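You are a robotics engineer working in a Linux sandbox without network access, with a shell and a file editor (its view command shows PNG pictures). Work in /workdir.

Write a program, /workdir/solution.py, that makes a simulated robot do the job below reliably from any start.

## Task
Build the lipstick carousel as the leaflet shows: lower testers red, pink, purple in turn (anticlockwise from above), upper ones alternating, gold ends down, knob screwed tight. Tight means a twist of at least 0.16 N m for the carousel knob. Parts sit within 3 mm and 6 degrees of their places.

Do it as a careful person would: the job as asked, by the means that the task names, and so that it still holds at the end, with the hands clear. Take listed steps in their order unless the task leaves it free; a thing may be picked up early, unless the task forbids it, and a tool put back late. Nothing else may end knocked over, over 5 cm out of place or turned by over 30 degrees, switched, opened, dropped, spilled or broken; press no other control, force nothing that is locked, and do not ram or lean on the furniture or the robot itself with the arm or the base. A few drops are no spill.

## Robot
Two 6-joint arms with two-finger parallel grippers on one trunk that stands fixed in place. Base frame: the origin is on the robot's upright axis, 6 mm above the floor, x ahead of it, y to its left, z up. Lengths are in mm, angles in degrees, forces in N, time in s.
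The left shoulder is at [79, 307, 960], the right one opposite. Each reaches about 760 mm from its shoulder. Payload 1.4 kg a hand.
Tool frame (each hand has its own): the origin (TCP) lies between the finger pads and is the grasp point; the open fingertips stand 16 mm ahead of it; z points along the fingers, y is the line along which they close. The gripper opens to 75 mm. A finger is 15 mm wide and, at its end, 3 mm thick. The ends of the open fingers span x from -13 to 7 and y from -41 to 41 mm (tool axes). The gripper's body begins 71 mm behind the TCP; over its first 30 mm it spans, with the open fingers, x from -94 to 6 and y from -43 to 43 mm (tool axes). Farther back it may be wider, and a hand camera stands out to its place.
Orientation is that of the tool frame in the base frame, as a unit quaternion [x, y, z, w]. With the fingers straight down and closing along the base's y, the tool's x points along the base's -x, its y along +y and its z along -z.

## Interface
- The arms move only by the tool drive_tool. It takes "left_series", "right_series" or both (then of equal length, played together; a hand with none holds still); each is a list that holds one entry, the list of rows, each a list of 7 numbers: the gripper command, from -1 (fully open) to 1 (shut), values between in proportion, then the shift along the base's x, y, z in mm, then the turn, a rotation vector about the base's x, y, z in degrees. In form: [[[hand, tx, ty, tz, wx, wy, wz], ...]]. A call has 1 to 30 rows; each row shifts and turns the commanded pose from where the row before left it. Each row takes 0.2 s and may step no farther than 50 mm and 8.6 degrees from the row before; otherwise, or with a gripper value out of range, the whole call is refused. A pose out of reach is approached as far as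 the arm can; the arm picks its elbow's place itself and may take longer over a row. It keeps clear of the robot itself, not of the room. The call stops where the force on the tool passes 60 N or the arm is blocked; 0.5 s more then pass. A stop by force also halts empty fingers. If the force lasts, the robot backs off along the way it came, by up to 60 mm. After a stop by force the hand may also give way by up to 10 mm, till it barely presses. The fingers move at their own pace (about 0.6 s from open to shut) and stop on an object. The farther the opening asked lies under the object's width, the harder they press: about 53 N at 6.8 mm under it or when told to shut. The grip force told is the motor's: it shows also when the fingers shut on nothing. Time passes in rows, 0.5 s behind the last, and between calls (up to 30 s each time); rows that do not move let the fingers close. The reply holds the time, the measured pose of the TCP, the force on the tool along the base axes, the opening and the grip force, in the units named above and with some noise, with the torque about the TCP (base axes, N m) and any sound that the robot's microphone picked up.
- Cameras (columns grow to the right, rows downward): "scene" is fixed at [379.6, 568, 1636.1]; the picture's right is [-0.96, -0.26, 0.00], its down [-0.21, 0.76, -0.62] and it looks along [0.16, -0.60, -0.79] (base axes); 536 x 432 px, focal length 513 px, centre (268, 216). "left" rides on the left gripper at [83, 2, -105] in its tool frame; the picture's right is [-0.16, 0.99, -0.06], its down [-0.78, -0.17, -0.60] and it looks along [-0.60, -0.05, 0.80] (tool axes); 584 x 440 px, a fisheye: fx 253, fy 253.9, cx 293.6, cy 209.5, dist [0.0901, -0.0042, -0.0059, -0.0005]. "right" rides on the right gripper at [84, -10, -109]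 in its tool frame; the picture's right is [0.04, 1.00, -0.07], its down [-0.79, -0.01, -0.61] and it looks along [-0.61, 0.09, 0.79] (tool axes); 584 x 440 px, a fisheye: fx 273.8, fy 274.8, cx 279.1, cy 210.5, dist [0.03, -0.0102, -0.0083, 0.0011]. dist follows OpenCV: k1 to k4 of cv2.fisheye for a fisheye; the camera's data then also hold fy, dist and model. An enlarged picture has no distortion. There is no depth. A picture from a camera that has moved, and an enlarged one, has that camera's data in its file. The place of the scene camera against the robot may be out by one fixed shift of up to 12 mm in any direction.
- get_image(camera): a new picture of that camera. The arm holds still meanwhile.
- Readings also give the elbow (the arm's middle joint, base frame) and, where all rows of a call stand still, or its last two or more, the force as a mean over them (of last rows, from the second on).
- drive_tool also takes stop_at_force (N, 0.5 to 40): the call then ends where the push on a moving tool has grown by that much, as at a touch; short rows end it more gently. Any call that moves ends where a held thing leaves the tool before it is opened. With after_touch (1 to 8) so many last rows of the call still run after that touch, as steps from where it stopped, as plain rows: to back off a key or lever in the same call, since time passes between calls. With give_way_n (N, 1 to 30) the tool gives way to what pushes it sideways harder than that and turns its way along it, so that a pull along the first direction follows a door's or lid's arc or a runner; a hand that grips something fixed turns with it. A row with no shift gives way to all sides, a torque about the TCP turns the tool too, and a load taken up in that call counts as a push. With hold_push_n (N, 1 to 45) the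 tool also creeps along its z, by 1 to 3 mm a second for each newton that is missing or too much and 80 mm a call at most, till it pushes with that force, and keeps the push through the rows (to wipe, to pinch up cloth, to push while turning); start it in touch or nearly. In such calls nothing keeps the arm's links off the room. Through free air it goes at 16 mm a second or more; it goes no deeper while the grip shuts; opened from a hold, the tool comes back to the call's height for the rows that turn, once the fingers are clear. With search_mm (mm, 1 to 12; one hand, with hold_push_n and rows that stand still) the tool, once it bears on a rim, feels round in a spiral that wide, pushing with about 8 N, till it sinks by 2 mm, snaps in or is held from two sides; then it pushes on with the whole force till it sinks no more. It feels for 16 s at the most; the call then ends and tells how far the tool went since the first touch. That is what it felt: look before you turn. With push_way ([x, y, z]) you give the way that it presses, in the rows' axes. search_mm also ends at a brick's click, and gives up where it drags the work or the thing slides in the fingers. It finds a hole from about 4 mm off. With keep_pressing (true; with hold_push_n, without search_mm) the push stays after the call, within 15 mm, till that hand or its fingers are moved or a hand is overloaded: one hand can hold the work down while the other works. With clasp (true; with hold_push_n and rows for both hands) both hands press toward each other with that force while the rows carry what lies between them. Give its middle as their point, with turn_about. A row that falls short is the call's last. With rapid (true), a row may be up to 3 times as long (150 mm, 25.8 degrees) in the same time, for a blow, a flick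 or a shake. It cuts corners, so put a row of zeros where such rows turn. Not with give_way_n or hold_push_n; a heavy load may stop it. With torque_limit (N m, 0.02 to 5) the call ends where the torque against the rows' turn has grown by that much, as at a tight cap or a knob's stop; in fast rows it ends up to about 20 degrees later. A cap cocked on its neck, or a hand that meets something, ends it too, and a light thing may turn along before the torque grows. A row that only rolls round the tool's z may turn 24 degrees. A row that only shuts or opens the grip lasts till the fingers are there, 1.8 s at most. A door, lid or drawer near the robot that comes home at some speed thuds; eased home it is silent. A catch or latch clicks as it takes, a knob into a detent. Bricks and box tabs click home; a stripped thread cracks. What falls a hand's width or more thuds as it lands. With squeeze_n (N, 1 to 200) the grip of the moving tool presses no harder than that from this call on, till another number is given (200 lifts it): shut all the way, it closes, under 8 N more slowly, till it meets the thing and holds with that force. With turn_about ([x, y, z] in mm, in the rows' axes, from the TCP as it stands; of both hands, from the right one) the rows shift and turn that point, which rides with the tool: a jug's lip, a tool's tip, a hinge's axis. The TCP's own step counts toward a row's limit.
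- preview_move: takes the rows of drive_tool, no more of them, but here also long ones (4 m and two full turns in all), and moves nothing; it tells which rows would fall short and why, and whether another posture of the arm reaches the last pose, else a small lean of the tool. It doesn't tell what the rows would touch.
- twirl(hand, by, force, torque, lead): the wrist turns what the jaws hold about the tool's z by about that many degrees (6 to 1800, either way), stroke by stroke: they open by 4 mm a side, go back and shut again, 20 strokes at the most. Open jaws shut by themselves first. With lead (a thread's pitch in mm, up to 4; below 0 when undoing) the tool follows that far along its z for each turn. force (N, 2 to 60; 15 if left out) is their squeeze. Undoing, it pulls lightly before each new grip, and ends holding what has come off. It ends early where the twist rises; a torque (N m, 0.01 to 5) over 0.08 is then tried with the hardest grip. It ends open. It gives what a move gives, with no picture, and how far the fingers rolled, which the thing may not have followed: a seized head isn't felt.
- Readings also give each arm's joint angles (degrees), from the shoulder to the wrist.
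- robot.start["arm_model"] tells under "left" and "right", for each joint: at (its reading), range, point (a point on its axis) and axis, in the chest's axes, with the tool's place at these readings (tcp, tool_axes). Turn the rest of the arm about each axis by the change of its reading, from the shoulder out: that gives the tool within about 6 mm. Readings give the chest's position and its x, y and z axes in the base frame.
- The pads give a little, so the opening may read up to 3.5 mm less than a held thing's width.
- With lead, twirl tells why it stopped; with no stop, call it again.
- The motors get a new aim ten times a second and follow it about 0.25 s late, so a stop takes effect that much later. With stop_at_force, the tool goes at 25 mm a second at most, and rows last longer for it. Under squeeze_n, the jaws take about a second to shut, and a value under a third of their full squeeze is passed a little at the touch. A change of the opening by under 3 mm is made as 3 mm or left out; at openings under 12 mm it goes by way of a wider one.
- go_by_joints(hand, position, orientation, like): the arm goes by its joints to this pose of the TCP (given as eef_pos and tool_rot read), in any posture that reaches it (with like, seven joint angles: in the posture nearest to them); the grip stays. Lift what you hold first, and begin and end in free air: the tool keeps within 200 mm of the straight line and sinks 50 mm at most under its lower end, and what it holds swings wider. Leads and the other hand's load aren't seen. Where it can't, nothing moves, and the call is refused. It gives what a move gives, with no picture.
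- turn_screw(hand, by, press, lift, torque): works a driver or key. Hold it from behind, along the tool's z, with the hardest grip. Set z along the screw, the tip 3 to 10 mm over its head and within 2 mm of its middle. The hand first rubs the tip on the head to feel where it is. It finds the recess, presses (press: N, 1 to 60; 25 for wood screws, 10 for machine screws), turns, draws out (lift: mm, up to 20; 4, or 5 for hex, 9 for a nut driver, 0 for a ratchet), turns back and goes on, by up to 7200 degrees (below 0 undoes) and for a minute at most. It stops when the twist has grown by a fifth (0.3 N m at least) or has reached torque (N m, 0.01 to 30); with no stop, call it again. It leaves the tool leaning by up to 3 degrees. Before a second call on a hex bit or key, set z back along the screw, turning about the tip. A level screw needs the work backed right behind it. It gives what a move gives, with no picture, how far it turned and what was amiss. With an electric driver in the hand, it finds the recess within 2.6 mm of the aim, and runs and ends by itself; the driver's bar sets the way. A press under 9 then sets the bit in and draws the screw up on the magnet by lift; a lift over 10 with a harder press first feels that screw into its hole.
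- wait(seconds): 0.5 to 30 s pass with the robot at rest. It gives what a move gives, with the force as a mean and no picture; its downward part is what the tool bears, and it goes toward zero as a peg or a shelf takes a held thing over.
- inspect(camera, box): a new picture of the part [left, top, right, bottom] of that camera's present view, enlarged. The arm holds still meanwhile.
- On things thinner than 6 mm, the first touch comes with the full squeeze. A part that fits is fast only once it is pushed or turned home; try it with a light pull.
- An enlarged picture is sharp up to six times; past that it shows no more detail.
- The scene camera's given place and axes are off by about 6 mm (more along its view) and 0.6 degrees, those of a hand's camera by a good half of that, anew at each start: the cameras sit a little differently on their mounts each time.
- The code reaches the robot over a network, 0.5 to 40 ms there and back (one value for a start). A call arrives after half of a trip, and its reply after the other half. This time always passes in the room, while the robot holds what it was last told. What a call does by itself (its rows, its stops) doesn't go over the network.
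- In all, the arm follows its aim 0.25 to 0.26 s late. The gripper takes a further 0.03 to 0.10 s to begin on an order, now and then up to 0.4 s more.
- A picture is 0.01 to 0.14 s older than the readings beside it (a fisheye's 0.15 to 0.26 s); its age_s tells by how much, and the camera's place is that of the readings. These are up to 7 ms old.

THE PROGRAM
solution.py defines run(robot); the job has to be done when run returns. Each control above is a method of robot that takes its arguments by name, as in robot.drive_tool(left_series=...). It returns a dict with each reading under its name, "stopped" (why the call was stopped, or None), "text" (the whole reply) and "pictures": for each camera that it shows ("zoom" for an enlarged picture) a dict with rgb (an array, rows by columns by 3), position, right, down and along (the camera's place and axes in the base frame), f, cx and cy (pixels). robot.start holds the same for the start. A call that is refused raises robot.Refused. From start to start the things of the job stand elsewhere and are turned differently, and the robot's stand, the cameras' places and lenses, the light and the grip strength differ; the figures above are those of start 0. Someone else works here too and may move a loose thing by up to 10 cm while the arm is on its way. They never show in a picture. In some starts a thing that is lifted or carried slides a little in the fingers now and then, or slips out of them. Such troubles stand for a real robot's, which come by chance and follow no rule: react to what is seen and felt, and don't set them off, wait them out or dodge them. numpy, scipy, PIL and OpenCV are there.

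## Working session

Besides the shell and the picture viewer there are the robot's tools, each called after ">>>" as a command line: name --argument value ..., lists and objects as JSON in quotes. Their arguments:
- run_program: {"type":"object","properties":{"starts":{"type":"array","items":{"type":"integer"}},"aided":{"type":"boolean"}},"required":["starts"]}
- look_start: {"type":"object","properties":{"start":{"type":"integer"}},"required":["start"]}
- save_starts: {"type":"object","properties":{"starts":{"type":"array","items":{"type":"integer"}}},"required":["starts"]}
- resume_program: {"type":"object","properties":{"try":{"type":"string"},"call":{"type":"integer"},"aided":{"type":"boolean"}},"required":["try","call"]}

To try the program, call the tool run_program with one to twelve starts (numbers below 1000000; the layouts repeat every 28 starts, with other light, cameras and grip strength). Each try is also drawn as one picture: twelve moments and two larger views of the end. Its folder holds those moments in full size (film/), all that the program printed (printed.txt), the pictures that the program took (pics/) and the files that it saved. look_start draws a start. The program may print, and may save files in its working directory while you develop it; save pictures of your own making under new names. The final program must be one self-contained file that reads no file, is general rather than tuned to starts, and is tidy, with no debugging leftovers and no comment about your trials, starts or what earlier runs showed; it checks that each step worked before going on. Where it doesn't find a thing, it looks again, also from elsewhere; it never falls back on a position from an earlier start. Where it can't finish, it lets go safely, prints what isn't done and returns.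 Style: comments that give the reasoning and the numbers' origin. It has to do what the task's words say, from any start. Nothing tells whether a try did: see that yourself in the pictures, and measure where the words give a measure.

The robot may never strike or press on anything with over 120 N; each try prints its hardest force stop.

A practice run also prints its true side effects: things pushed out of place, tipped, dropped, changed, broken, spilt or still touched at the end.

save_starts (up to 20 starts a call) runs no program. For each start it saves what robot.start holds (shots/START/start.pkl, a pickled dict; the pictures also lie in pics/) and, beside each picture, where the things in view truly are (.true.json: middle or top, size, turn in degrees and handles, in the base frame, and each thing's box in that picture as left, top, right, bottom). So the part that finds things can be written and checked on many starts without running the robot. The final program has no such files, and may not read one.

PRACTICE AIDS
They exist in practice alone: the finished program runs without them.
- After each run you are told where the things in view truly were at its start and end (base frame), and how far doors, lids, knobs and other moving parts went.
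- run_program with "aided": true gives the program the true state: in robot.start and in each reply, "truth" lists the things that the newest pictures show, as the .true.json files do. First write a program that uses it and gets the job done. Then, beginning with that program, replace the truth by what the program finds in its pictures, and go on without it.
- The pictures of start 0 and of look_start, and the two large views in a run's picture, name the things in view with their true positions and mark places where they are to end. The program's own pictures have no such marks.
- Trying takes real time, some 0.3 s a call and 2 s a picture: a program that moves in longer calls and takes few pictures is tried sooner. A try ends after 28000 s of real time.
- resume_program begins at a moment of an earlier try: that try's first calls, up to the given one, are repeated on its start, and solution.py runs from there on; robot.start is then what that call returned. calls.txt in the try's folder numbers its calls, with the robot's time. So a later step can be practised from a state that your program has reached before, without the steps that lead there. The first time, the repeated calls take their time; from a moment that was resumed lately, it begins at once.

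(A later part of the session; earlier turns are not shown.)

```bash
cd /workdir && cat src/60_bench.py src/70_plan.py
```

```text
# --------------------------------------------------------------------------
# The bench: what stands where
# --------------------------------------------------------------------------

LARGE_PARTS = [(kind, None) for kind in ("large plate", "small plate", "drum")]
SMALL_PARTS = ([("tester", colour) for colour in 2 * CAP_COLOURS]
               + [(kind, None) for kind in ("spacer", "knob", "ring", "ring")])
BODY_PAINTS = {"foot": "maroon", "large plate": "cream", "small plate": "cream", "drum": "maroon", "spacer": "maroon",
               "knob": "gold", "ring": "steel"}
RACK_FLOOR = 4.0
REACH = 785.0       # on the counter, no fingertip gets farther from its shoulder
RESTS = {"left": (340, 310, 1030), "right": (240, -470, 1000)}      # the left arm has a shelf behind it
# Lookout posts (x, y outward, z, heading inward, tilt).  Near the middle they clear the
# post on a counter of ordinary height; together they vary every joint, for the calibration.
LOOKOUTS = [(350, 280, 1040, 25, 15), (400, 150, 1030, 30, 15), (400, 90, 1030, 0, 22), (450, 130, 1030, 15, 40),
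            (450, 240, 1030, -20, 22), (450, 400, 1000, 10, 20), (520, 380, 950, 50, 25), (560, 320, 930, 70, 32),
            (590, 310, 930, 25, 28)]


class Bench:
    def __init__(self, robot):
        self.robot = robot
        self.arms = self.left, self.right = Arm(robot, "left"), Arm(robot, "right")
        self.left.other, self.right.other = self.right, self.left
        self.parts, self.foot, self.clutter = [], None, np.zeros((0, 3))
        self.scale, self.table = 1.0, 740.0     # first guesses; both are measured in the survey

    def retire(self, arm):
        """Back and outward, clear of the work."""
        rest = Pose(RESTS[arm.side], attitude(-20 * arm.sign, 10))
        if norm(rest.p - arm.pose.p) > 15 or norm(rest.minus(arm.pose)[3:]) > 3:
            Room(self, arm).travel(rest)

    def tour(self, arm):
        """Wide pictures from all lookout posts that an empty hand can go to."""
        views = []
        for x, y, z, heading, tilt in () if arm.held else LOOKOUTS:
            pose, room = Pose([x, arm.sign * y, z], attitude(-arm.sign * heading, tilt)), Room(self, arm)
            if room.gap(arm.posture_for(pose)[0]) > ENOUGH:
                room.travel(pose)
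                arm.open_wide()
                views.append(arm.look(arm.camera.out([[-0.9, -0.25, 1], [0.9, -0.25, 1]])))
        self.retire(arm)
        return views

    def overview(self, arm):
        """A hand's whole picture, with the grain smoothed away."""
        return cv2.GaussianBlur(np.float32(self.robot.get_image(camera=arm.side)["pictures"][arm.side]["rgb"]), (0, 0), 1.5)

    def change(self, arm, before):
        """How much the counter has changed since a resting hand's overview; the hand may have crept by a pixel."""
        pixels = np.float32([arm.fisheye(box(range(400, 780, 4), range(-440, 441, 4), [self.table + 10]))])
        now, then, high, low = (cv2.remap(image, pixels, None, cv2.INTER_LINEAR)[0] for image in
                                (self.overview(arm), before, cv2.dilate(before, None), cv2.erode(before, None)))
        now, scale = now / np.median(now, axis=0), np.median(then, axis=0)
        return np.maximum(now - high / scale, low / scale - now).max()

    def steady_tour(self):
        """Each arm tours while the other keeps watch; if something is moved meanwhile, they begin anew."""
        for arm in self.arms:
            self.retire(arm)
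        for _ in range(3):
            views, changes = [], []
            for arm in self.arms:
                before = self.overview(arm.other)
                views += self.tour(arm)
                changes.append(self.change(arm.other, before))
            note('overview change', changes)  #D
            if max(changes) < 0.17:       # the grain makes up to 0.1 of the counter's brightness
                break
        return views

    def place_views(self, views):
        for view in views:
            arm = view.arm
            tool = arm.kin.truth(view.reading)
            view.expected = view.pose = tool @ arm.mount()
            view.hands[0] = HandAt(arm.shape, tool, view.reading.opening)

    def fit_arms(self, views, finds):
        sightings = [sighting for find in finds for sighting in find.sightings]
        for find in finds:
            for sighting in find.sightings:
                sighting.part = find.original
        for slack in (300, 30, 6, 3, 2, 1.5):
            if slack < 5:
                for sighting in sightings:
                    sighting.trace()
                    sighting.match(slack)
            calibrate(self, sightings, slack)
        note('calib', len(sightings), np.array([v.pose.minus(v.arm.kin.truth(v.reading) @ v.arm.mount()) for v in views]).std(0), np.mean([s.share() for s in sightings]), 100 * self.scale, self.table)  #D
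        self.place_views(views)

    def find_foot(self, views):
        """The foot is by far the thickest maroon patch; seen from all sides, it calibrates the arms."""
        places = []
        for view in views:
            depth = cv2.distanceTransform(cv2.medianBlur(np.uint8(suits(view.shades(), "maroon") > 0.5), 9), cv2.DIST_L2, 3)
            _, thickness, _, pixel = cv2.minMaxLoc(depth)
            place = view.on_level(pixel, self.table)
            if thickness * view.pose.into(place)[2] / view.f > 25:
                places.append(place)
        if len(places) < 4:
            raise Trouble("the carousel's foot is not to be seen")
        self.foot = Part("foot", Pose(np.median(places, axis=0)), self.scale)
        self.parts.append(self.foot)
        for shift, angle in ((14, 2.5), (3, 0.6)):
            finds = [Find([view], self.foot, Belief(self.foot.pose, shift, shift, angle, angle, view.expected.p))
                     for view in views]
            least = 0.85 * np.median([find.edges for find in finds])
            self.fit_arms(views, [find for find in finds if find.edges > least])

    def likely_places(self, part, views, others):
        """Places on the counter where the views agree on the part's paint, the likeliest first."""
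        paint = part.colour or BODY_PAINTS[part.kind]
        xs, ys = np.arange(330, 850, 4.0), np.arange(-560, 560, 4.0)
        grid = np.stack(np.meshgrid(xs, ys, part.badge[2], indexing="ij"), axis=-1)[:, :, 0]
        votes, voters = np.zeros(grid.shape[:2]), np.full(grid.shape[:2], 0.3)
        for view in views:
            pixels = view.project(grid)
            vote = view.paint(paint, pixels)
            # A view in which a (black) finger is in the way has no say.
            weight = view.covers(pixels) * np.maximum(1 - view.paint("black", pixels), vote)
            weight = weight * (300 / norm(grid - view.pose.p)).clip(0, 1) ** 2
            votes, voters = votes + weight * vote, voters + weight
        size = min(part.radius, 50) / 4
        votes = ndimage.gaussian_filter(votes / voters, 0.5 * size) - 0.5 * ndimage.gaussian_filter(votes / voters, 1.5 * size)
        peaks = (votes == ndimage.maximum_filter(votes, int(2 * size) + 1)) & (votes > 0.05)
        places = grid[peaks][np.argsort(-votes[peaks])]
        places = places[cdist(places[:, :2], [arm.kin.shoulder[:2] for arm in self.arms]).min(axis=1) < REACH]
        for other in others:
            places = places[other.distance(places - (part.badge[2] - part.pose.p[2] - 5) * UP) > 2]
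        return places

    def best_views(self, part, views, others, most):
        """The views that show most of a part."""
        cloud, others = thinned(part.cloud(), 30), [other for other in others if other is not part]
        worth = [view.sees(cloud, others).mean() ** 2 * view.f / norm(part.middle - view.pose.p) for view in views]
        return [views[i] for i in np.argsort(worth)[::-1][:most] if worth[i] > 0.1]

    def bareness(self, find, others):
        """How much of what shows right round a find is grey; a print on a box has no counter round it."""
        points = np.r_[find.part.middle[:2], self.table] + (find.part.reach + 6) * circle(24)
        shades = [view.pick(view.shades(), view.project(points[view.sees(points, others, find.part)]))[:, 1]
                  for view in (sighting.view for sighting in find.sightings)]
        return np.mean(np.concatenate([[0], *shades]) < 0.25)

    def rate(self, part, views, others):
        """Seeks a part about where it is thought to be; gives the score, and a twin at the pose found."""
        find = Find(self.best_views(part, views, others, 3), part, resting(part, 2.0), others)
        score = find.score * (1.0 if part.colour else min(1.0, 0.4 + self.bareness(find, others)))
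        note('  candidate', part, find.part.middle, find.part.lean, find.score, score)  #D
        return score * all(other.distance(find.part.middle[None])[0] > 5 for other in others), find.part

    def search(self, part, views, others, most=20):
        """Rates the likeliest places on the counter for a part with the lean and the height that it has."""
        ratings, cups = [], len(part.shape.cups)
        spins = range(0, 360, 30) if part.fallen else range(0, 360 // cups, 15) if cups else ()
        for place in self.likely_places(part, views, others)[:most]:
            trial = part.at(part.pose.shifted(place - part.badge))
            if spins:
                chosen = self.best_views(trial, views, others, 1 + part.fallen)
                trial = max((Find(chosen, part, resting(trial.at(trial.pose.turned([0, 0, spin], place)), 4.0), others)
                             for spin in spins), key=lambda find: find.score).part
            ratings.append(self.rate(trial, views, others))
            if max(score for score, _ in ratings) > (GOOD if len(ratings) < 6 else FAIR):
                break
        return ratings

    def settle(self, ratings, views, others):
        """The best rated twin, if any is good enough; a doubtful one is looked at again, enlarged."""
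        for score, twin in sorted(ratings, key=lambda rating: -rating[0])[:3]:
            for view in self.best_views(twin, views, others, 1) if 0.3 < score < FAIR else ():
                Room(self, view.arm).travel(view.arm.kin.truth(view.reading))
                closer, twin = self.rate(twin, [view.arm.look(ball(twin.middle, twin.reach + 8))], others)
                note('closer', twin, score, closer)  #D
                score = closer + 0.3 * (score - 0.3)
                self.retire(view.arm)
            if score >= FAIR:
                return twin
        return None

    def find_parts(self, views, wanted):
        """Gives those that it did not find."""
        missing = []
        for kind, colour in wanted:
            part = Part(kind, Pose([0, 0, self.table]), self.scale, colour)
            if colour:
                part.pose, part.sunk = part.pose.shifted(RACK_FLOOR * self.scale * UP), CUP_DEPTH
            twin = self.settle(self.search(part, views, self.parts), views, self.parts)
            note('search', part, twin and twin.pose.p)  #D
            if twin:
                self.parts.append(twin)
            else:
                missing.append((kind, colour and "cap"))
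        return missing

    def sort_colours(self, views):
        """Shares out the colours among the testers, two of each; that is surer than naming each on its own."""
        testers, colours, costs = [part for part in self.parts if part.colour], 2 * CAP_COLOURS, []
        for tester in testers:
            shades = [view.pick(view.shades(), view.project(points))
                      for view in self.best_views(tester, views, self.parts, 6)
                      for paint, points in Sighting(view, tester, self.parts).painted().items() if paint != "gold"]
            hue, saturation, brightness = np.vstack(shades or [[0, 0, 1]]).T[:3]
            off = np.median([wrap(hue), saturation, np.log(brightness)], axis=1) - [CAP_SHADES[c] for c in colours]
            costs.append(norm(off / SHADE_SPREAD) ** 2)
            note('  shade', tester, off[0] + CAP_SHADES[colours[0]], costs[-1][:5])  #D
        for i, j in zip(*linear_sum_assignment(costs)):
            testers[i].colour = colours[j]

    def recalibrate(self, views):
        finds = [Find([view], part, Belief(part.pose, 1.8, 1.2, 0, spin_of(part, 1)), self.parts) for part in self.parts
                 for view in self.best_views(part, views, self.parts, 3 if part.colour else 18 if part.radius > 50 else 6)]
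        self.fit_arms(views, [find for find in finds if find.edges > 0.5 and find.fit > 0.55])

    def find_clutter(self, views):
        """Columns of points over the counter, away from the kit, behind which no view shows bare counter."""
        levels = self.table + np.arange(7, 100, 7)
        points = box(np.arange(400, 740, 6), np.arange(-560, 520, 6), levels)
        bare, filled = np.zeros(len(points)), np.zeros(len(points))
        for view in views:
            pixels = view.project(points)
            saturation, brightness = view.pick(view.shades(), pixels).T[1:3]
            bare += view.covers(pixels) & (saturation < 0.35) & (brightness > 0.6)
            filled += view.covers(pixels) & (saturation > 0.35)
        solid = (bare < 1) & (filled >= 3)
        for part in self.parts:
            solid[solid] = part.distance(points[solid]) > 14
        self.clutter = points[np.logical_and.accumulate(solid.reshape(-1, len(levels)), axis=1).ravel()]

    def interpret(self, views):
        """Calibrates the arms and finds the kit in the pictures of a tour."""
        for arm in self.arms:
            own = [view for view in views if view.arm is arm]
            balance_colours(arm, own, self.table)
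            find_mount(arm, own)
        self.place_views(views)
        self.find_foot(views)
        missing = []
        for wanted in (LARGE_PARTS, SMALL_PARTS):
            missing = self.find_parts(views, missing + wanted)
            self.recalibrate(views)
        missing = self.find_parts(views, missing)
        if missing:
            raise Trouble("not to be seen: " + ", ".join(kind for kind, _ in missing))
        self.sort_colours(views)
        self.parts += [Part("socket", Pose(np.r_[part.pose.p[:2], self.table]), self.scale)
                       for part in self.parts if part.colour]
        self.find_clutter(views)
        self.ground = Delaunay([part.pose.p[:2] for part in self.parts])

    def stances(self, part, floors):
        """Twins of a part in the ways in which it may have come to rest on floors of these heights."""
        leans = (0,) if part.radius > part.height else (0, 90, 50)
        for lean, floor in itertools.product(leans, floors):
            twin = part.at(Pose([0, 0, floor + part.radius * np.sin(np.radians(lean))], turn([lean, 0, 0])))
            twin.sunk = -1.0
            if floor > self.table and part.colour:      # in a cup, or across the cups
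                twin.sunk = -1.0 if lean else CUP_DEPTH
                twin.pose = twin.pose.shifted(10.0 * (lean == 90) * UP)
            yield twin

    def find_again(self, loose, suspect, views, floors):
        """Checks on the loose parts, and seeks those that were moved or have fallen; gives those not found."""
        others = [part for part in self.parts if part.kind != "socket"]
        ratings = {part: [self.rate(part, views, [other for other in others if other is not part])] for part in loose}
        astray = [part for part in loose if ratings[part][0][0] < (FAIR if part is suspect else LIKELY)]
        others = [part for part in others if part not in astray]
        twins = {part: ratings[part][0][1] for part in loose if part not in astray}
        for part in astray:
            for trial in self.stances(part, floors):
                if max(score for score, _ in ratings[part]) < GOOD:
                    ratings[part] += self.search(trial, views, others, 3 if trial.fallen else 20)
            twin = self.settle(ratings[part], views, others)
            note('again', part, twin and (twin.middle, twin.axis, check(twin)))  #D
            if twin:
                twins[part] = twin
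                others.append(twin)
        shifts = [twin.pose.p - part.pose.p for part, twin in twins.items() if min(part.sunk, twin.sunk) > 0]
        for part in self.parts:
            if part in twins:
                part.pose, part.sunk = twins[part].pose, twins[part].sunk
            elif part.kind == "socket" and shifts:        # the rack goes with its testers
                part.pose = part.pose.shifted(np.median(shifts, axis=0) * [1, 1, 0])
        self.find_clutter(views)
        return [part for part in loose if part not in twins]

    def survey(self):
        """Tours until the whole kit is found."""
        for _ in range(3):
            try:
                return self.interpret(self.steady_tour())
            except Trouble as trouble:
                print(f"Looking again, for {trouble}.")
                note('AGAIN', trouble)  #D
                self.parts, self.scale = [], 1.0
                for arm in self.arms:
                    arm.kin.errors = ERROR_MEAN.copy()
                    arm.refresh()
        raise Trouble("the kit was not found complete")


# --------------------------------------------------------------------------
# Keeping clear: gaps, the choice of poses, and routes
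# --------------------------------------------------------------------------

AMPLE = 14.0        # the gap kept on the way: the arm cuts corners and swings by a few mm
ENOUGH = 6.0        # the gap wanted at a grip or a fit, where the hand is steered by sight
# The shop's furniture that can be within reach: a shelf unit behind the left shoulder (its corner's
# x and y) and the wall at the counter's left end (y), each some centimetres nearer than it was ever seen.
SHELF, WALL = (175.0, 350.0), 620.0


class Room:
    """What an arm has to keep clear of: the furniture, the parts, other things, and the other arm."""

    def __init__(self, bench, arm, without=(), rival=None):
        self.arm, self.table = arm, bench.table
        parts = [part for part in bench.parts if part is not arm.held and part not in without]
        self.points = np.vstack([bench.clutter, *(part.cloud() for part in parts)])
        self.rival = np.vstack(arm.other.balls(arm.other.posture_for(rival)[0] if rival else arm.other.posture)[1:])

    def hand_gap(self, pose, opening, load=None):
        """The least gap round the hand at a pose, and round a part that it carries."""
        local = pose.into(self.points)
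        local = local[np.all(np.abs(local + 87 * UP) < np.array([100, 58, 103]) + AMPLE, axis=1)]
        gap = AMPLE
        for block, shift in self.arm.shape.blocks(opening):
            # The fingers are meant to come close to the counter.
            gap = block.distance(local - shift).min(initial=gap)
            gap = min(gap, pose.out(block.corners + shift)[:, 2].min() - self.table + ENOUGH * shift.any())
        if load:
            near = self.points[norm(self.points - load.middle) < load.reach + AMPLE]
            gap = min(load.distance(near).min(initial=gap), load.cloud()[:, 2].min() - self.table,
                      load.distance(self.rival).min() - BALL)
        return gap

    def arm_gap(self, posture):
        """The tool's pose in a posture, and the least gap round the arm's links."""
        tool, links, hand = self.arm.balls(posture)
        high = self.points[self.points[:, 2] > links[:, 2].min() - BALL - AMPLE]
        balls = np.vstack([links, hand])
        return tool, min(cdist(links, high).min(initial=1e3), links[:, 2].min() - self.table,
                         np.maximum(hand[:, 0] - SHELF[0], SHELF[1] - hand[:, 1]).min(), WALL - balls[:, 1].max(),
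                         cdist(balls, self.rival).min() - BALL) - BALL

    def gaps_along(self, poses, opening):
        """The gaps on a path through poses, the cheap checks first; a pose out of reach has none."""
        for pose in poses:
            yield self.hand_gap(pose, opening) if self.arm.kin.may_reach(pose) else 0
        for pose in poses:
            posture, short = self.arm.posture_for(pose)
            yield self.arm_gap(posture)[1] - AMPLE + ENOUGH if short < 0.3 else 0
        for pose in between(poses, 10, 5):
            yield self.hand_gap(pose, opening)

    def choose(self, options, opening, least=-20.0):
        """The best of paths (cost, poses, tag) as (worth, poses, tag); worth is the gap less the cost."""
        best = (least, None, None)
        for cost, poses, tag in sorted(options, key=lambda option: option[0]):
            for gap in itertools.accumulate(self.gaps_along(poses, opening), min, initial=ENOUGH):
                if gap - cost <= best[0] or gap < 0.5:
                    break
            else:
                best = (gap - cost, poses, tag)
        return best

    def gap(self, posture):
        arm = self.arm
        tool, gap = self.arm_gap(posture)
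        return min(gap, self.hand_gap(tool, arm.opening, arm.held and arm.held.at(tool @ arm.hold)))

    def length(self, a, b):
        """How far the hand's outer parts go from one posture to another: 3 mm for a degree of its turn."""
        poses = [self.arm.kin.forward(posture)[0] for posture in (a, (a + b) / 2, b)]
        return sum(norm(step[:3]) + 3 * norm(step[3:]) for step in (poses[1].minus(poses[0]), poses[2].minus(poses[1])))

    def route(self, goal, wanted):
        """The shortest chain of postures to a pose with that gap, by way of places above and behind both ends."""
        arm = self.arm
        nodes = [arm.posture, arm.posture_for(goal)[0]]
        gaps = [self.gap(node) for node in nodes]

        def clear(i, j):
            # Near a tight end the gap may be as small as there, but it has to widen on the way.
            length = self.length(nodes[i], nodes[j])
            shares = np.random.default_rng(0).permutation(np.linspace(0, 1, int(length / 14) + 3)[1:-1])
            return all(self.gap(nodes[i] + share * (nodes[j] - nodes[i])) + 1.5
                       > min(wanted, gaps[i] + 0.05 * share * length, gaps[j] + 0.05 * (1 - share) * length)
                       for share in shares)

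        if clear(0, 1):
            return nodes
        for end, pose in enumerate((arm.pose, goal)):
            back = unit((arm.kin.shoulder - pose.p) * [1, 1, 0])
            for rise, retreat in itertools.product((0, 45, 100, 180, 270), (0, 90, 190)):
                if (rise or retreat) and pose.p[2] + rise < self.table + 370:
                    node = arm.kin.inverse(pose.shifted(rise * UP + retreat * back), nodes[end])[0]
                    if self.gap(node) >= AMPLE:
                        nodes, gaps = nodes + [node], gaps + [AMPLE]
        spots = np.array([self.arm.kin.forward(node)[0].out([[0, 0, 0], [80, 0, -100]]).ravel() for node in nodes])
        costs, checked = cdist(spots, spots) + 40, set()
        while True:
            before = shortest_path(costs, indices=0, return_predecessors=True)[1]
            chain = [1]
            while before[chain[0]] >= 0:
                chain.insert(0, before[chain[0]])
            if chain[0] != 0:
                return None
            for leg in zip(chain, chain[1:]):
                if leg not in checked and not clear(*leg):
                    costs[leg] = 0      # no edge
                    break
                checked.add(leg)
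            else:
                return [nodes[i] for i in chain]

    def travel(self, goal):
        """Each leg starts and ends gently, so that the arm neither cuts corners nor jerks its load."""
        chain, postures = self.route(goal, AMPLE) or self.route(goal, ENOUGH + 2), []
        if not chain:
            raise Trouble(f"the {self.arm.side} arm has no clear way")
        for a, b in zip(chain, chain[1:]):
            shares = (1 - np.cos(np.linspace(0, np.pi, int(self.length(a, b) / 32) + 4)[1:])) / 2
            postures += list(a + np.outer(shares, b - a))
        self.arm.move(postures)
```

```bash
cd /workdir && cat src/80_build.py
```

```text
# --------------------------------------------------------------------------
# Handling: taking a part, and putting it on the post or into a cup
# --------------------------------------------------------------------------

FINGERTIP = np.array([6.3, 0.0, 16.0])      # the corner that is lowest when the hand is tilted
# For each kind, the radius that is gripped, and how far below the top the fingertips reach.
GRIPS = {"ring": (16.9, 7.3), "large plate": (14, 12), "small plate": (14, 13), "spacer": (10.9, 14),
         "drum": (22, 13), "knob": (15, 16), "tester": (9.4, 18)}
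TILTS = (45, 48, 42, 50, 38, 52, 34, 55, 57, 59, 62, 65, 68)
SWINGS = range(-72, 73, 8)      # the hand's heading against the line from the shoulder
STANDOFF = 45.0                 # back along the fingers by this much, they are clear above the part
SLACK = 14.0                    # the fingers come and go this much wider than the part
SQUEEZE = 20.0                  # ample for parts of 100 g at the most


def gripping(part, heading, tilt):
    """The tool's pose for a grip on a part's head; its axis runs just behind the fingertips' corner.

    For a fallen part, heading and tilt are those that the hand has once it has stood the part up.
    """
    axes = attitude(heading, tilt)
    pose = Pose(part.top - GRIPS[part.kind][1] * part.scale * UP + 1.5 * level(heading) - axes @ FINGERTIP, axes)
    return pose.turned(turn_onto(UP, part.axis), part.top) if part.fallen else pose


def carrying(hold, base, heading, lean=0.0):
    """The tool's pose at which a held part stands upright on base, or leans back by some degrees."""
    axes = turn(turn_onto(hold.R[:, 2], UP))
    axes = turn([0, 0, heading - heading_of(axes)]) @ axes @ turn([0, -lean, 0])
    return Pose(base - axes @ hold.p, axes)


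def backed(pose, by=STANDOFF):
    return pose.shifted(-by * pose.R[:, 2])


def width_of(part):
    return 2 * GRIPS[part.kind][0] * part.scale


def grips(arm, part):
    """The pads give by up to 3.5 mm."""
    return -4.5 < arm.opening - width_of(part) < 2


def cup_of(plate, number):
    return plate.pose.out(plate.scale * plate.shape.cups[number])


class Handler:
    """Plans grips, takes parts and sets them down."""

    def __init__(self, bench):
        self.bench, self.foot = bench, bench.foot
        self.stack = [bench.foot]       # the foot and all that is mounted on it
        self.side = 0.0                 # the swing that is preferred; a new try comes from another side

    def later(self, gone=()):
        """A stand-in for planning, with the carousel at its full size and without some parts."""
        later, bench = copy.copy(self), copy.copy(self.bench)
        bench.parts = [part for part in bench.parts if part not in gone] + [Part("carousel", self.foot.pose, bench.scale)]
        later.bench = bench
        return later

    def headings(self, arm, place):
        """Headings for the hand at a place, each with its cost."""
        return [(0.03 * abs(swing - self.side), bearing(place - arm.kin.shoulder) + swing) for swing in SWINGS]

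    def watch_post(self, arm):
        """Where an arm's camera sees the post about square to the other hand's heading."""
        heading = -65 * arm.sign
        return Pose(self.foot.pose.p - 200 * level(heading) + 235 * UP, attitude(heading, 42))

    def watch(self, arm):
        pose = self.watch_post(arm)
        if norm(pose.p - arm.pose.p) > 15:
            Room(self.bench, arm).travel(pose)
        arm.open_wide()

    def seat_cost(self, arm, seat):
        """Cups on the hand's side of the post are best seen and reached."""
        return 0.03 * (seat - self.foot.pose.p)[:2] @ unit((seat - arm.kin.shoulder)[:2])

    def best_place(self, arm, part, seat, hold):
        """The best way to set a held part on its seat, as (worth, poses, (heading, lean, drop))."""
        options = []
        # The post has to pass the gripper's body, and the camera has to stay off the counter: the lowest
        # ring can only be brought within some mm of its seat, leaning as far as its short bore lets it.
        for lean, drop in ((0, 0), (4, 0), (7, 0), (9, 2), (9, 5)) if part.kind == "ring" else ((0, 0),):
            for cost, heading in self.headings(arm, seat):
                end = carrying(hold, seat + drop * UP, heading, lean)
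                entry = 30 if part.colour else self.foot.top[2] + 15 - seat[2]
                options.append((cost + 0.1 * (lean + drop) + self.seat_cost(arm, seat),
                                [end.shifted(entry * UP), end, backed(end)], (heading, lean, drop)))
        return Room(self.bench, arm, [part], self.watch_post(arm.other)).choose(options, width_of(part) + SLACK)

    def way_onto(self, arm, seat):
        _, poses, way = self.best_place(arm, arm.held, seat, arm.hold)
        note('put', arm.held, way)  #D
        if not poses:
            raise BadHold(f"the {arm.held} cannot be fitted as it is held")
        return way

    def screened(self, arm, part, heading):
        """How much of a part's head other parts hide from a hand that grips it."""
        points, eye = part.top - 8 * part.axis + 9 * circle(8), gripping(part, heading, 45).out(arm.mount().p)
        return np.any([other.hides(points, eye, 0) for other in self.bench.parts if other is not part
                       and other.kind != "socket" and norm(other.middle - eye) < 150], axis=0).mean()

    def plan(self, part, seat):
        """The best (worth, arm, grip) by which a part is brought to a seat, or merely taken if there is none."""
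        best = (-20.0, None, None)
        for rank, arm in enumerate(sorted(self.bench.arms, key=lambda arm: norm(part.pose.p - arm.kin.shoulder))):
            room = Room(self.bench, arm, rival=self.watch_post(arm.other))
            headings = [(cost + 3 * self.screened(arm, part, heading), heading) for cost, heading
                        in self.headings(arm, arm.kin.shoulder + part.axis if part.fallen else part.pose.p)]
            for tilt in TILTS:
                extra = rank + 0.04 * abs(tilt - (52 if part.kind == "knob" else 45))
                options = [(cost + extra, [gripping(part, heading, tilt), backed(gripping(part, heading, tilt))], None)
                           for cost, heading in headings]
                worth, poses, _ = room.choose(options, width_of(part) + SLACK, best[0] + 0.2)
                if poses and seat is not None:
                    worth = min(worth, self.best_place(arm, part, seat, poses[0].inverse() @ part.pose)[0] - extra)
                if poses and worth > best[0]:
                    best = (worth, arm, poses[0])
        note('plan', part, part.pose.p, best[0], best[1] and best[1].side, best[2])  #D
        return best

    def plan_waist(self, part):
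        """The best (worth, arm, grip) across the middle of a fallen part, from whichever end."""
        best = (-20.0, None, None)
        for arm in self.bench.arms:
            options = []
            for end, roll, tilt in itertools.product((0, 180), (0, -12, 12, -24, 24, -34, 34), range(-20, 51, 10)):
                axes = turn(roll * part.axis) @ attitude(bearing(part.axis) + end, tilt)
                grip = Pose(part.middle - axes @ [0.5, 0, 12.5], axes)
                options.append((0.1 * abs(roll) + 0.03 * abs(tilt - 20 - self.side), [grip, backed(grip)], None))
            room = Room(self.bench, arm, rival=self.watch_post(arm.other))
            worth, poses, _ = room.choose(options, width_of(part) + SLACK, best[0])
            best = (worth, arm, poses[0]) if poses else best
        note('waist', part, part.middle, part.axis, best[0], best[1] and best[1].side, best[2])  #D
        return best

    def sight_loose(self, arm, part):
        view = arm.look(ball(part.middle, part.reach + 5))
        part.pose = measure([view], {part: resting(part, 1.0)}, self.bench.parts)[part].pose
        check(part)  #D

    def sight_held(self, arm):
        """Finds a part that may have swung far about the line through the pads."""
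        part, pads = arm.held, arm.pose.out([0, 0, 8])
        views = [eye.look(ball(pads, part.reach + 20)) for eye in (arm, arm.other)]
        swung = [part.pose.turned(angle * arm.pose.R[:, 1], pads) for angle in range(-84, 85, 12)]
        find = max((Find(views, part, Belief(pose, 3, 3, 5, spin_of(part, 3), pads), self.bench.parts) for pose in swung),
                   key=lambda find: find.score)
        note('held', part, find.score, find.part.pose.minus(part.pose), show('held', views, find.sightings))  #D
        if find.score > LIKELY:
            part.pose = find.part.pose
            arm.take(part)

    def close_on(self, arm, part, offset, sight, squeeze):
        """Steers the fingertips to an offset from the part's top, looking after each step, and grips."""
        allowed = np.array([1.8, 1.3, 1.0 if part.kind == "ring" else 1.8])
        for attempt in range(8):
            sight(arm, part)
            miss = part.top + offset - arm.pose.out(FINGERTIP)
            note(' grip miss', miss @ turn([0, 0, heading_of(arm.pose.R)]))  #D
            if np.all(np.abs(miss @ turn([0, 0, heading_of(arm.pose.R)])) < allowed * (1 + 0.15 * attempt)):
                break
            if norm(miss) > 15:
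                raise Lost(part)
            arm.nudge(arm.pose.p, miss)
        else:
            raise Trouble(f"the fingers could not be brought round the {part}")
        arm.set_fingers(0, squeeze_n=squeeze)
        note(' gripped', arm.opening, width_of(part))  #D
        if not grips(arm, part):
            raise Trouble(f"the fingers did not close on the {part}")
        arm.take(part)

    def pick(self, arm, part, grip):
        """Takes a part, unless it has been moved: then the grip has to be planned anew."""
        offset = grip.out(FINGERTIP) - part.top
        self.watch(arm.other)
        arm.set_fingers(width_of(part) + SLACK)
        Room(self.bench, arm).travel(backed(grip))
        self.sight_loose(arm, part)
        shift = part.top + offset - grip.out(FINGERTIP)
        if norm(shift) > 12:
            return
        arm.follow([backed(grip, 30).shifted(shift), grip.shifted(shift)])
        self.close_on(arm, part, offset, self.sight_loose, SQUEEZE)
        arm.hold.p[1] -= arm.hold.out(part.height * UP)[1]      # the jaws have centred it
        arm.follow([arm.pose.shifted(30 * UP)], 6)
        part.sunk = -1.0

    def let_go(self, arm):
        part, arm.held = arm.held, None
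        arm.set_fingers(width_of(part) + SLACK)
        arm.follow([backed(arm.pose)])

    def free_spots(self, arm, part, distance):
        """Places amid the kit (so surely on the counter) with room for a part, best that far from the shoulder."""
        spots = box(range(400, 680, 20), range(-400, 401, 20), [self.bench.table])
        spots = spots[self.bench.ground.find_simplex(spots[:, :2]) >= 0]
        room = cdist(spots[:, :2], Room(self.later().bench, arm, [part]).points[::3, :2]).min(axis=1) - part.reach
        costs = 0.02 * np.abs(norm((spots - arm.kin.shoulder)[:, :2]) - distance) - 0.08 * room.clip(0, 50)
        return [(costs[i], spots[i]) for i in np.argsort(costs) if room[i] > 10][:25]

    def set_down(self, arm):
        """Stands the held part on a free spot; if its hold does not allow that, lays it so that a new grip does."""
        part, options = arm.held, []
        leans = [lean for lean in (0, -8, 8, -20, 20, -45, 45) if abs(lean) < 0.6 * bearing([part.height, 2 * part.radius])]
        for lean in leans + [-90, 90]:
            # The hand can stand a part up only if that lies near, and across the line from the shoulder.
            lying = abs(lean) == 90
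            for cost, spot in self.free_spots(arm, part, 400 if lying else 500):
                for swing in (-100, -80, 80, 100) if lying else SWINGS[::3]:
                    pose = carrying(arm.hold, spot, bearing(spot - arm.kin.shoulder) + swing, lean)
                    there = part.at(pose @ arm.hold)
                    pose = pose.shifted(spot - np.r_[there.middle[:2], there.cloud()[:, 2].min()])
                    path = [pose.shifted(25 * UP), pose, backed(pose)]
                    options.append((cost + 0.03 * abs(swing) + np.sqrt(abs(lean)), path, None))
                    if lying:
                        again = gripping(part.at(pose @ arm.hold), bearing(there.axis), 58)
                        options.append((options[-1][0] - 5, path + [backed(again), again], None))
        poses = Room(self.later().bench, arm).choose(options, width_of(part) + SLACK)[1]
        if not poses:
            raise Trouble(f"there is no room to set the {part} down")
        note('set down', part, poses[1], len(poses))  #D
        Room(self.bench, arm).travel(poses[0])
        arm.follow(poses[1:2], 5, free=False)
        self.let_go(arm)
        rest = unit(part.axis * [1, 1, 0]) if part.lean > 60 else UP
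        part.pose = part.pose.turned(turn_onto(part.axis, rest), part.middle)
        part.pose = part.pose.shifted((self.bench.table - part.cloud()[:, 2].min()) * UP)

    def drag(self, part):
        """Draws a part that is too far off for a grip nearer, with the shut fingertips pressed on its top.

        Rolled to the side, the camera is out of the way and the hand can lie flatter, which adds 5 cm of reach.
        """
        best = (-20.0, None, None)
        for arm in self.bench.arms:
            room, options = Room(self.bench, arm, [part], self.watch_post(arm.other)), []
            ahead = bearing(part.pose.p - arm.kin.shoulder)
            for length, aside in itertools.product((80, 55, 30), (0, -25, 25, -45, 45, -62, 62)):
                shift = -length * level(ahead + aside)
                if min(part.at(part.pose.shifted(share * shift)).distance(room.points).min() for share in (0.5, 1)) < 12:
                    continue
                cost = 0.08 * max(norm((part.pose.p + shift - arm.kin.shoulder)[:2]) - 670, 0) + 0.01 * length
                for tilt, roll, swing in itertools.product((56, 60, 63, 66), (-90, -65, 65, 90), (0, -12, 12)):
                    axes = attitude(ahead + swing, tilt, roll)
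                    # Pressed beyond its middle, a tall part does not tip toward the hand.
                    aim = part.top + 0.25 * min(part.height, width_of(part)) * level(ahead)
                    pose = Pose(aim - axes @ [2, -3 * np.sign(roll), 16], axes)
                    options.append((cost + 0.1 * (tilt - 56) + 0.03 * abs(swing),
                                    [pose.shifted(20 * UP), pose, pose.shifted(shift), pose.shifted(shift + 20 * UP)], arm))
            found = room.choose(options, 0, best[0])
            best = found if found[1] else best
        _, poses, arm = best
        note('drag', part, best[0], poses and (arm.side, poses[1], poses[2].p - poses[1].p))  #D
        if not poses:
            raise Trouble(f"the {part} is out of reach")
        self.watch(arm.other)
        arm.set_fingers(0, squeeze_n=SQUEEZE)
        Room(self.bench, arm).travel(poses[0])
        planned = part.top
        self.sight_loose(arm, part)
        poses = [pose.shifted(part.top - planned) for pose in poses]
        path = [poses[1], poses[1], *between(poses[1:3], 4, 5)]
        arm.follow(poses[1:2], 5)
        arm.bear(path, [1.5] * len(path))
        arm.follow(poses[3:], 6)
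        part.pose = part.pose.shifted(poses[2].p - poses[1].p)
        self.sight_loose(arm, part)


class Fitter(Handler):
    """Puts parts on the post and testers into the cups."""

    def seat(self):
        """Where the next part on the post comes to rest."""
        heights = [part.height for part in self.stack[1:] if not part.colour]
        return self.foot.pose.p + (SEAT * self.bench.scale + sum(heights)) * UP

    def shift_stack(self, shift):
        for part in self.stack:
            part.pose = part.pose.shifted(shift * [1, 1, 0])

    def spin_plate(self, plate, angle):
        for part in [plate, *plate.riders.values()]:
            part.pose = part.pose.turned([0, 0, angle], self.foot.pose.p)

    def follow_twin(self, part, twin):
        """Moves the whole stack to where one of its parts was seen."""
        self.shift_stack(twin.pose.p - part.pose.p)
        self.spin_plate(part, spin_of(part, twin.pose.minus(part.pose)[5]))

    def mounted(self, part, doubt):
        """A plate with testers on one side leans within the play of its bore."""
        return Belief(part.pose, 2 * doubt, 0.7, 0.1 + spin_of(part, 0.4), spin_of(part, 3 * doubt))

    def look_both(self, arm, points):
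        """The arms' calibrations differ by up to 6 mm, so the onlooker's place counts for less."""
        views = [arm.look(points), arm.other.look(points)]
        views[1].spread = 3 * VIEW_SPREAD
        return views

    def sight_plate(self, arm, plate):
        """Measures how a plate is turned; the testers' colours tell its like cups apart."""
        views = self.look_both(arm, ball(plate.top, plate.radius))
        self.follow_twin(plate, measure(views, {plate: self.mounted(plate, 1.3)}, self.bench.parts)[plate])
        votes = {}
        for angle in np.arange(0, 360, 360 / len(plate.shape.cups)):
            twins = [rider.at(rider.pose.turned([0, 0, angle], plate.pose.p)) for rider in plate.riders.values()]
            votes[angle] = 0.3 * (angle == 0) + sum(view.paint(twin.colour, view.project(ball(twin.badge, 5))).mean()
                                                    for view in views for twin in twins)
        note(' plate suits', np.array(list(votes.values())))  #D
        self.spin_plate(plate, max(votes, key=votes.get))

    def enter(self, arm, target, mouth, depth, heading):
        """Brings the held part that deep over or into a mouth on the target; gives the mouth's place.

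        A step errs by about 1 mm each way and the chamfers catch 2.7 mm, so both cameras look after
        every step; a part that has landed on the rim is lifted and lined up anew.
        """
        part, stuck, deepest = arm.held, 0, -1.0
        Room(self.bench, arm).travel(carrying(arm.hold, mouth + 15 * UP, heading))
        mouth, seen, onlooker = target.pose.into(mouth), target, None
        below = 30 if target is self.foot else mouth[2] - target.height / 2
        for attempt in range(30):
            views = self.look_both(arm, np.vstack([ball(part.middle, part.reach),
                                                   ball(seen.pose.out(mouth) - below * UP, 32)]))
            doubt = 0.6 if attempt else 1.3
            if onlooker:
                views[1].expected, views[1].spread = onlooker, 1.5 * VIEW_SPREAD
            twins = measure(views, {part: Belief(part.pose, doubt, doubt, 2 * doubt, spin_of(part, 2), arm.pose.p),
                                    target: self.mounted(target, doubt).about(Pose(seen.pose.p, target.pose.R))},
                            self.bench.parts)
            part.pose, seen, onlooker = twins[part].pose, twins[target], views[1].pose
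            arm.take(part)
            check(part, seen)  #D
            if part.colour and abs(seen.pose.minus(target.pose)[5]) > 12:
                raise Trouble(f"the {target} has turned")
            self.follow_twin(target, seen)
            goal = seen.pose.out(mouth)
            aside, sunk = norm((goal - part.pose.p)[:2]), (goal - part.pose.p)[2]
            note(' enter', (goal - part.pose.p) @ turn([0, 0, heading]), 'lean', part.lean)  #D
            if sunk > depth and aside < 2.7:
                return goal
            stuck, deepest = (0, sunk) if sunk > deepest + 0.5 or sunk < -1 else (stuck + 1, deepest)
            lined_up = aside < 1.3 + 0.03 * attempt and part.lean < 1.5 and sunk > -6
            if lined_up and stuck < 3 or sunk > 0.5 and aside < 2.7 and stuck < 2 and part.lean < 4:
                # The hand skids forward as soon as it bears on something, so it aims a little short.
                arm.nudge(part.pose.p, (goal - part.pose.p) * [1, 1, 0] - 0.4 * level(heading)
                          - min(depth + 3 - sunk, 7.0 if sunk < 0 else 9.0) * UP, free=False)
            elif sunk > -1:
                arm.nudge(part.pose.p, (sunk + 4) * UP)
            elif aside > 3.5 or sunk < -7 or part.lean > 1.3:
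                arm.follow([carrying(arm.hold, goal + 3.5 * UP, heading)], 5)
            else:
                arm.nudge(part.pose.p, goal + 2.8 * UP - part.pose.p)
        raise Trouble(f"the {part} would not go in")

    def verify(self, arm, part, seat):
        """Sees that a part sits upright on its seat."""
        twin = part.at(Pose(seat, turn(turn_onto(part.axis, UP)) @ part.pose.R))
        views = self.look_both(arm, ball(twin.middle, twin.reach + 10))
        seen = measure(views, {twin: Belief(twin.pose, 2, 1, 1.5 if part.colour else 0.5, spin_of(part, 4))},
                       [other for other in self.bench.parts if other is not part])[twin]
        check(seen)  #D
        if abs(seen.pose.p[2] - seat[2]) > 3.5 or seen.lean > 6 or norm(seen.pose.p - seat) > 12:
            raise Lost(part)
        part.pose = twin.pose
        self.stack.append(part)
        if not part.colour:
            self.follow_twin(part, seen)

    def put_on_post(self, arm):
        part = arm.held
        heading, lean, drop = self.way_onto(arm, self.seat())
        # The upper testers may hide the post, so the drum is aimed by their plate.
        target = self.plates()[-1] if part.kind == "drum" else self.foot
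        tip = self.enter(arm, target, self.foot.top, 6.5, heading)
        # The thread ends in a shoulder 12 mm down, on which a part can still catch.
        for depth in (19, 22, 26):
            arm.nudge(part.pose.p, tip - depth * UP - 0.5 * level(heading) - part.pose.p, free=False)
            if part.pose.p[2] < tip[2] - 15:
                break
        else:
            raise Trouble(f"the {part} sticks on the post")
        seat = np.r_[tip[:2], self.seat()[2] + drop]
        arm.follow([carrying(arm.hold, (part.pose.p + seat) / 2, heading, lean),
                    carrying(arm.hold, seat, heading, lean)], 6, free=False)
        note(' above seat', part.pose.p - seat)  #D
        self.let_go(arm)
        self.verify(arm, part, self.seat())

    def plates(self):
        return [part for part in self.stack if len(part.shape.cups)]

    def put_in_cup(self, arm, plate, number):
        part, depth = arm.held, CUP_DEPTH * plate.scale
        heading = self.way_onto(arm, cup_of(plate, number))[0]
        rim = self.enter(arm, plate, cup_of(plate, number) + depth * UP, 4.5, heading)
        arm.nudge(part.pose.p, rim - (depth - 1) * UP - part.pose.p, free=False)
        note(' above seat', part.pose.p - rim + depth * UP)  #D
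        if part.pose.p[2] > rim[2] - 6:
            raise Trouble(f"the {part} sticks in its cup")
        self.let_go(arm)
        self.verify(arm, part, cup_of(plate, number))

    def swing(self, arm, plate, angle):
        """Turns a plate by up to a right angle: the fingers stand loosely round a tester and lead it along."""
        post, options = self.foot.pose.p, []
        ahead = bearing(post - arm.kin.shoulder)
        self.watch(arm.other)
        for tester, share, tilt, follow in itertools.product(plate.riders.values(), (1.0, 0.7, 0.4), (45, 52), (0.5, 0.8)):
            poses = []
            for step in np.linspace(0, share * angle, 5):
                there = tester.at(tester.pose.turned([0, 0, step], post))
                poses.append(gripping(there, ahead + follow * wrap(bearing(post - there.pose.p) - ahead), tilt))
            cost = 10 * (1 - share) + self.seat_cost(arm, poses[2].p) + 0.04 * tilt + follow
            options.append((cost, [backed(poses[0]), *poses, backed(poses[-1])], share * angle))
        width = width_of(tester)
        _, poses, angle = Room(self.bench, arm, without=plate.riders.values()).choose(options, width + 8)
        if not poses:
            raise Trouble(f"the {plate} cannot be turned")
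        note('swing', angle)  #D
        arm.set_fingers(width + SLACK)
        Room(self.bench, arm).travel(poses[0])
        arm.follow(poses[1:2])
        arm.set_fingers(width + 4)
        arm.follow(poses[2:-1], 5, free=False)
        arm.set_fingers(width + SLACK)
        arm.follow(poses[-1:])
        self.spin_plate(plate, angle - 10 * np.sign(angle))     # the play in the fingers and in the cup is lost
        self.sight_plate(arm, plate)
```

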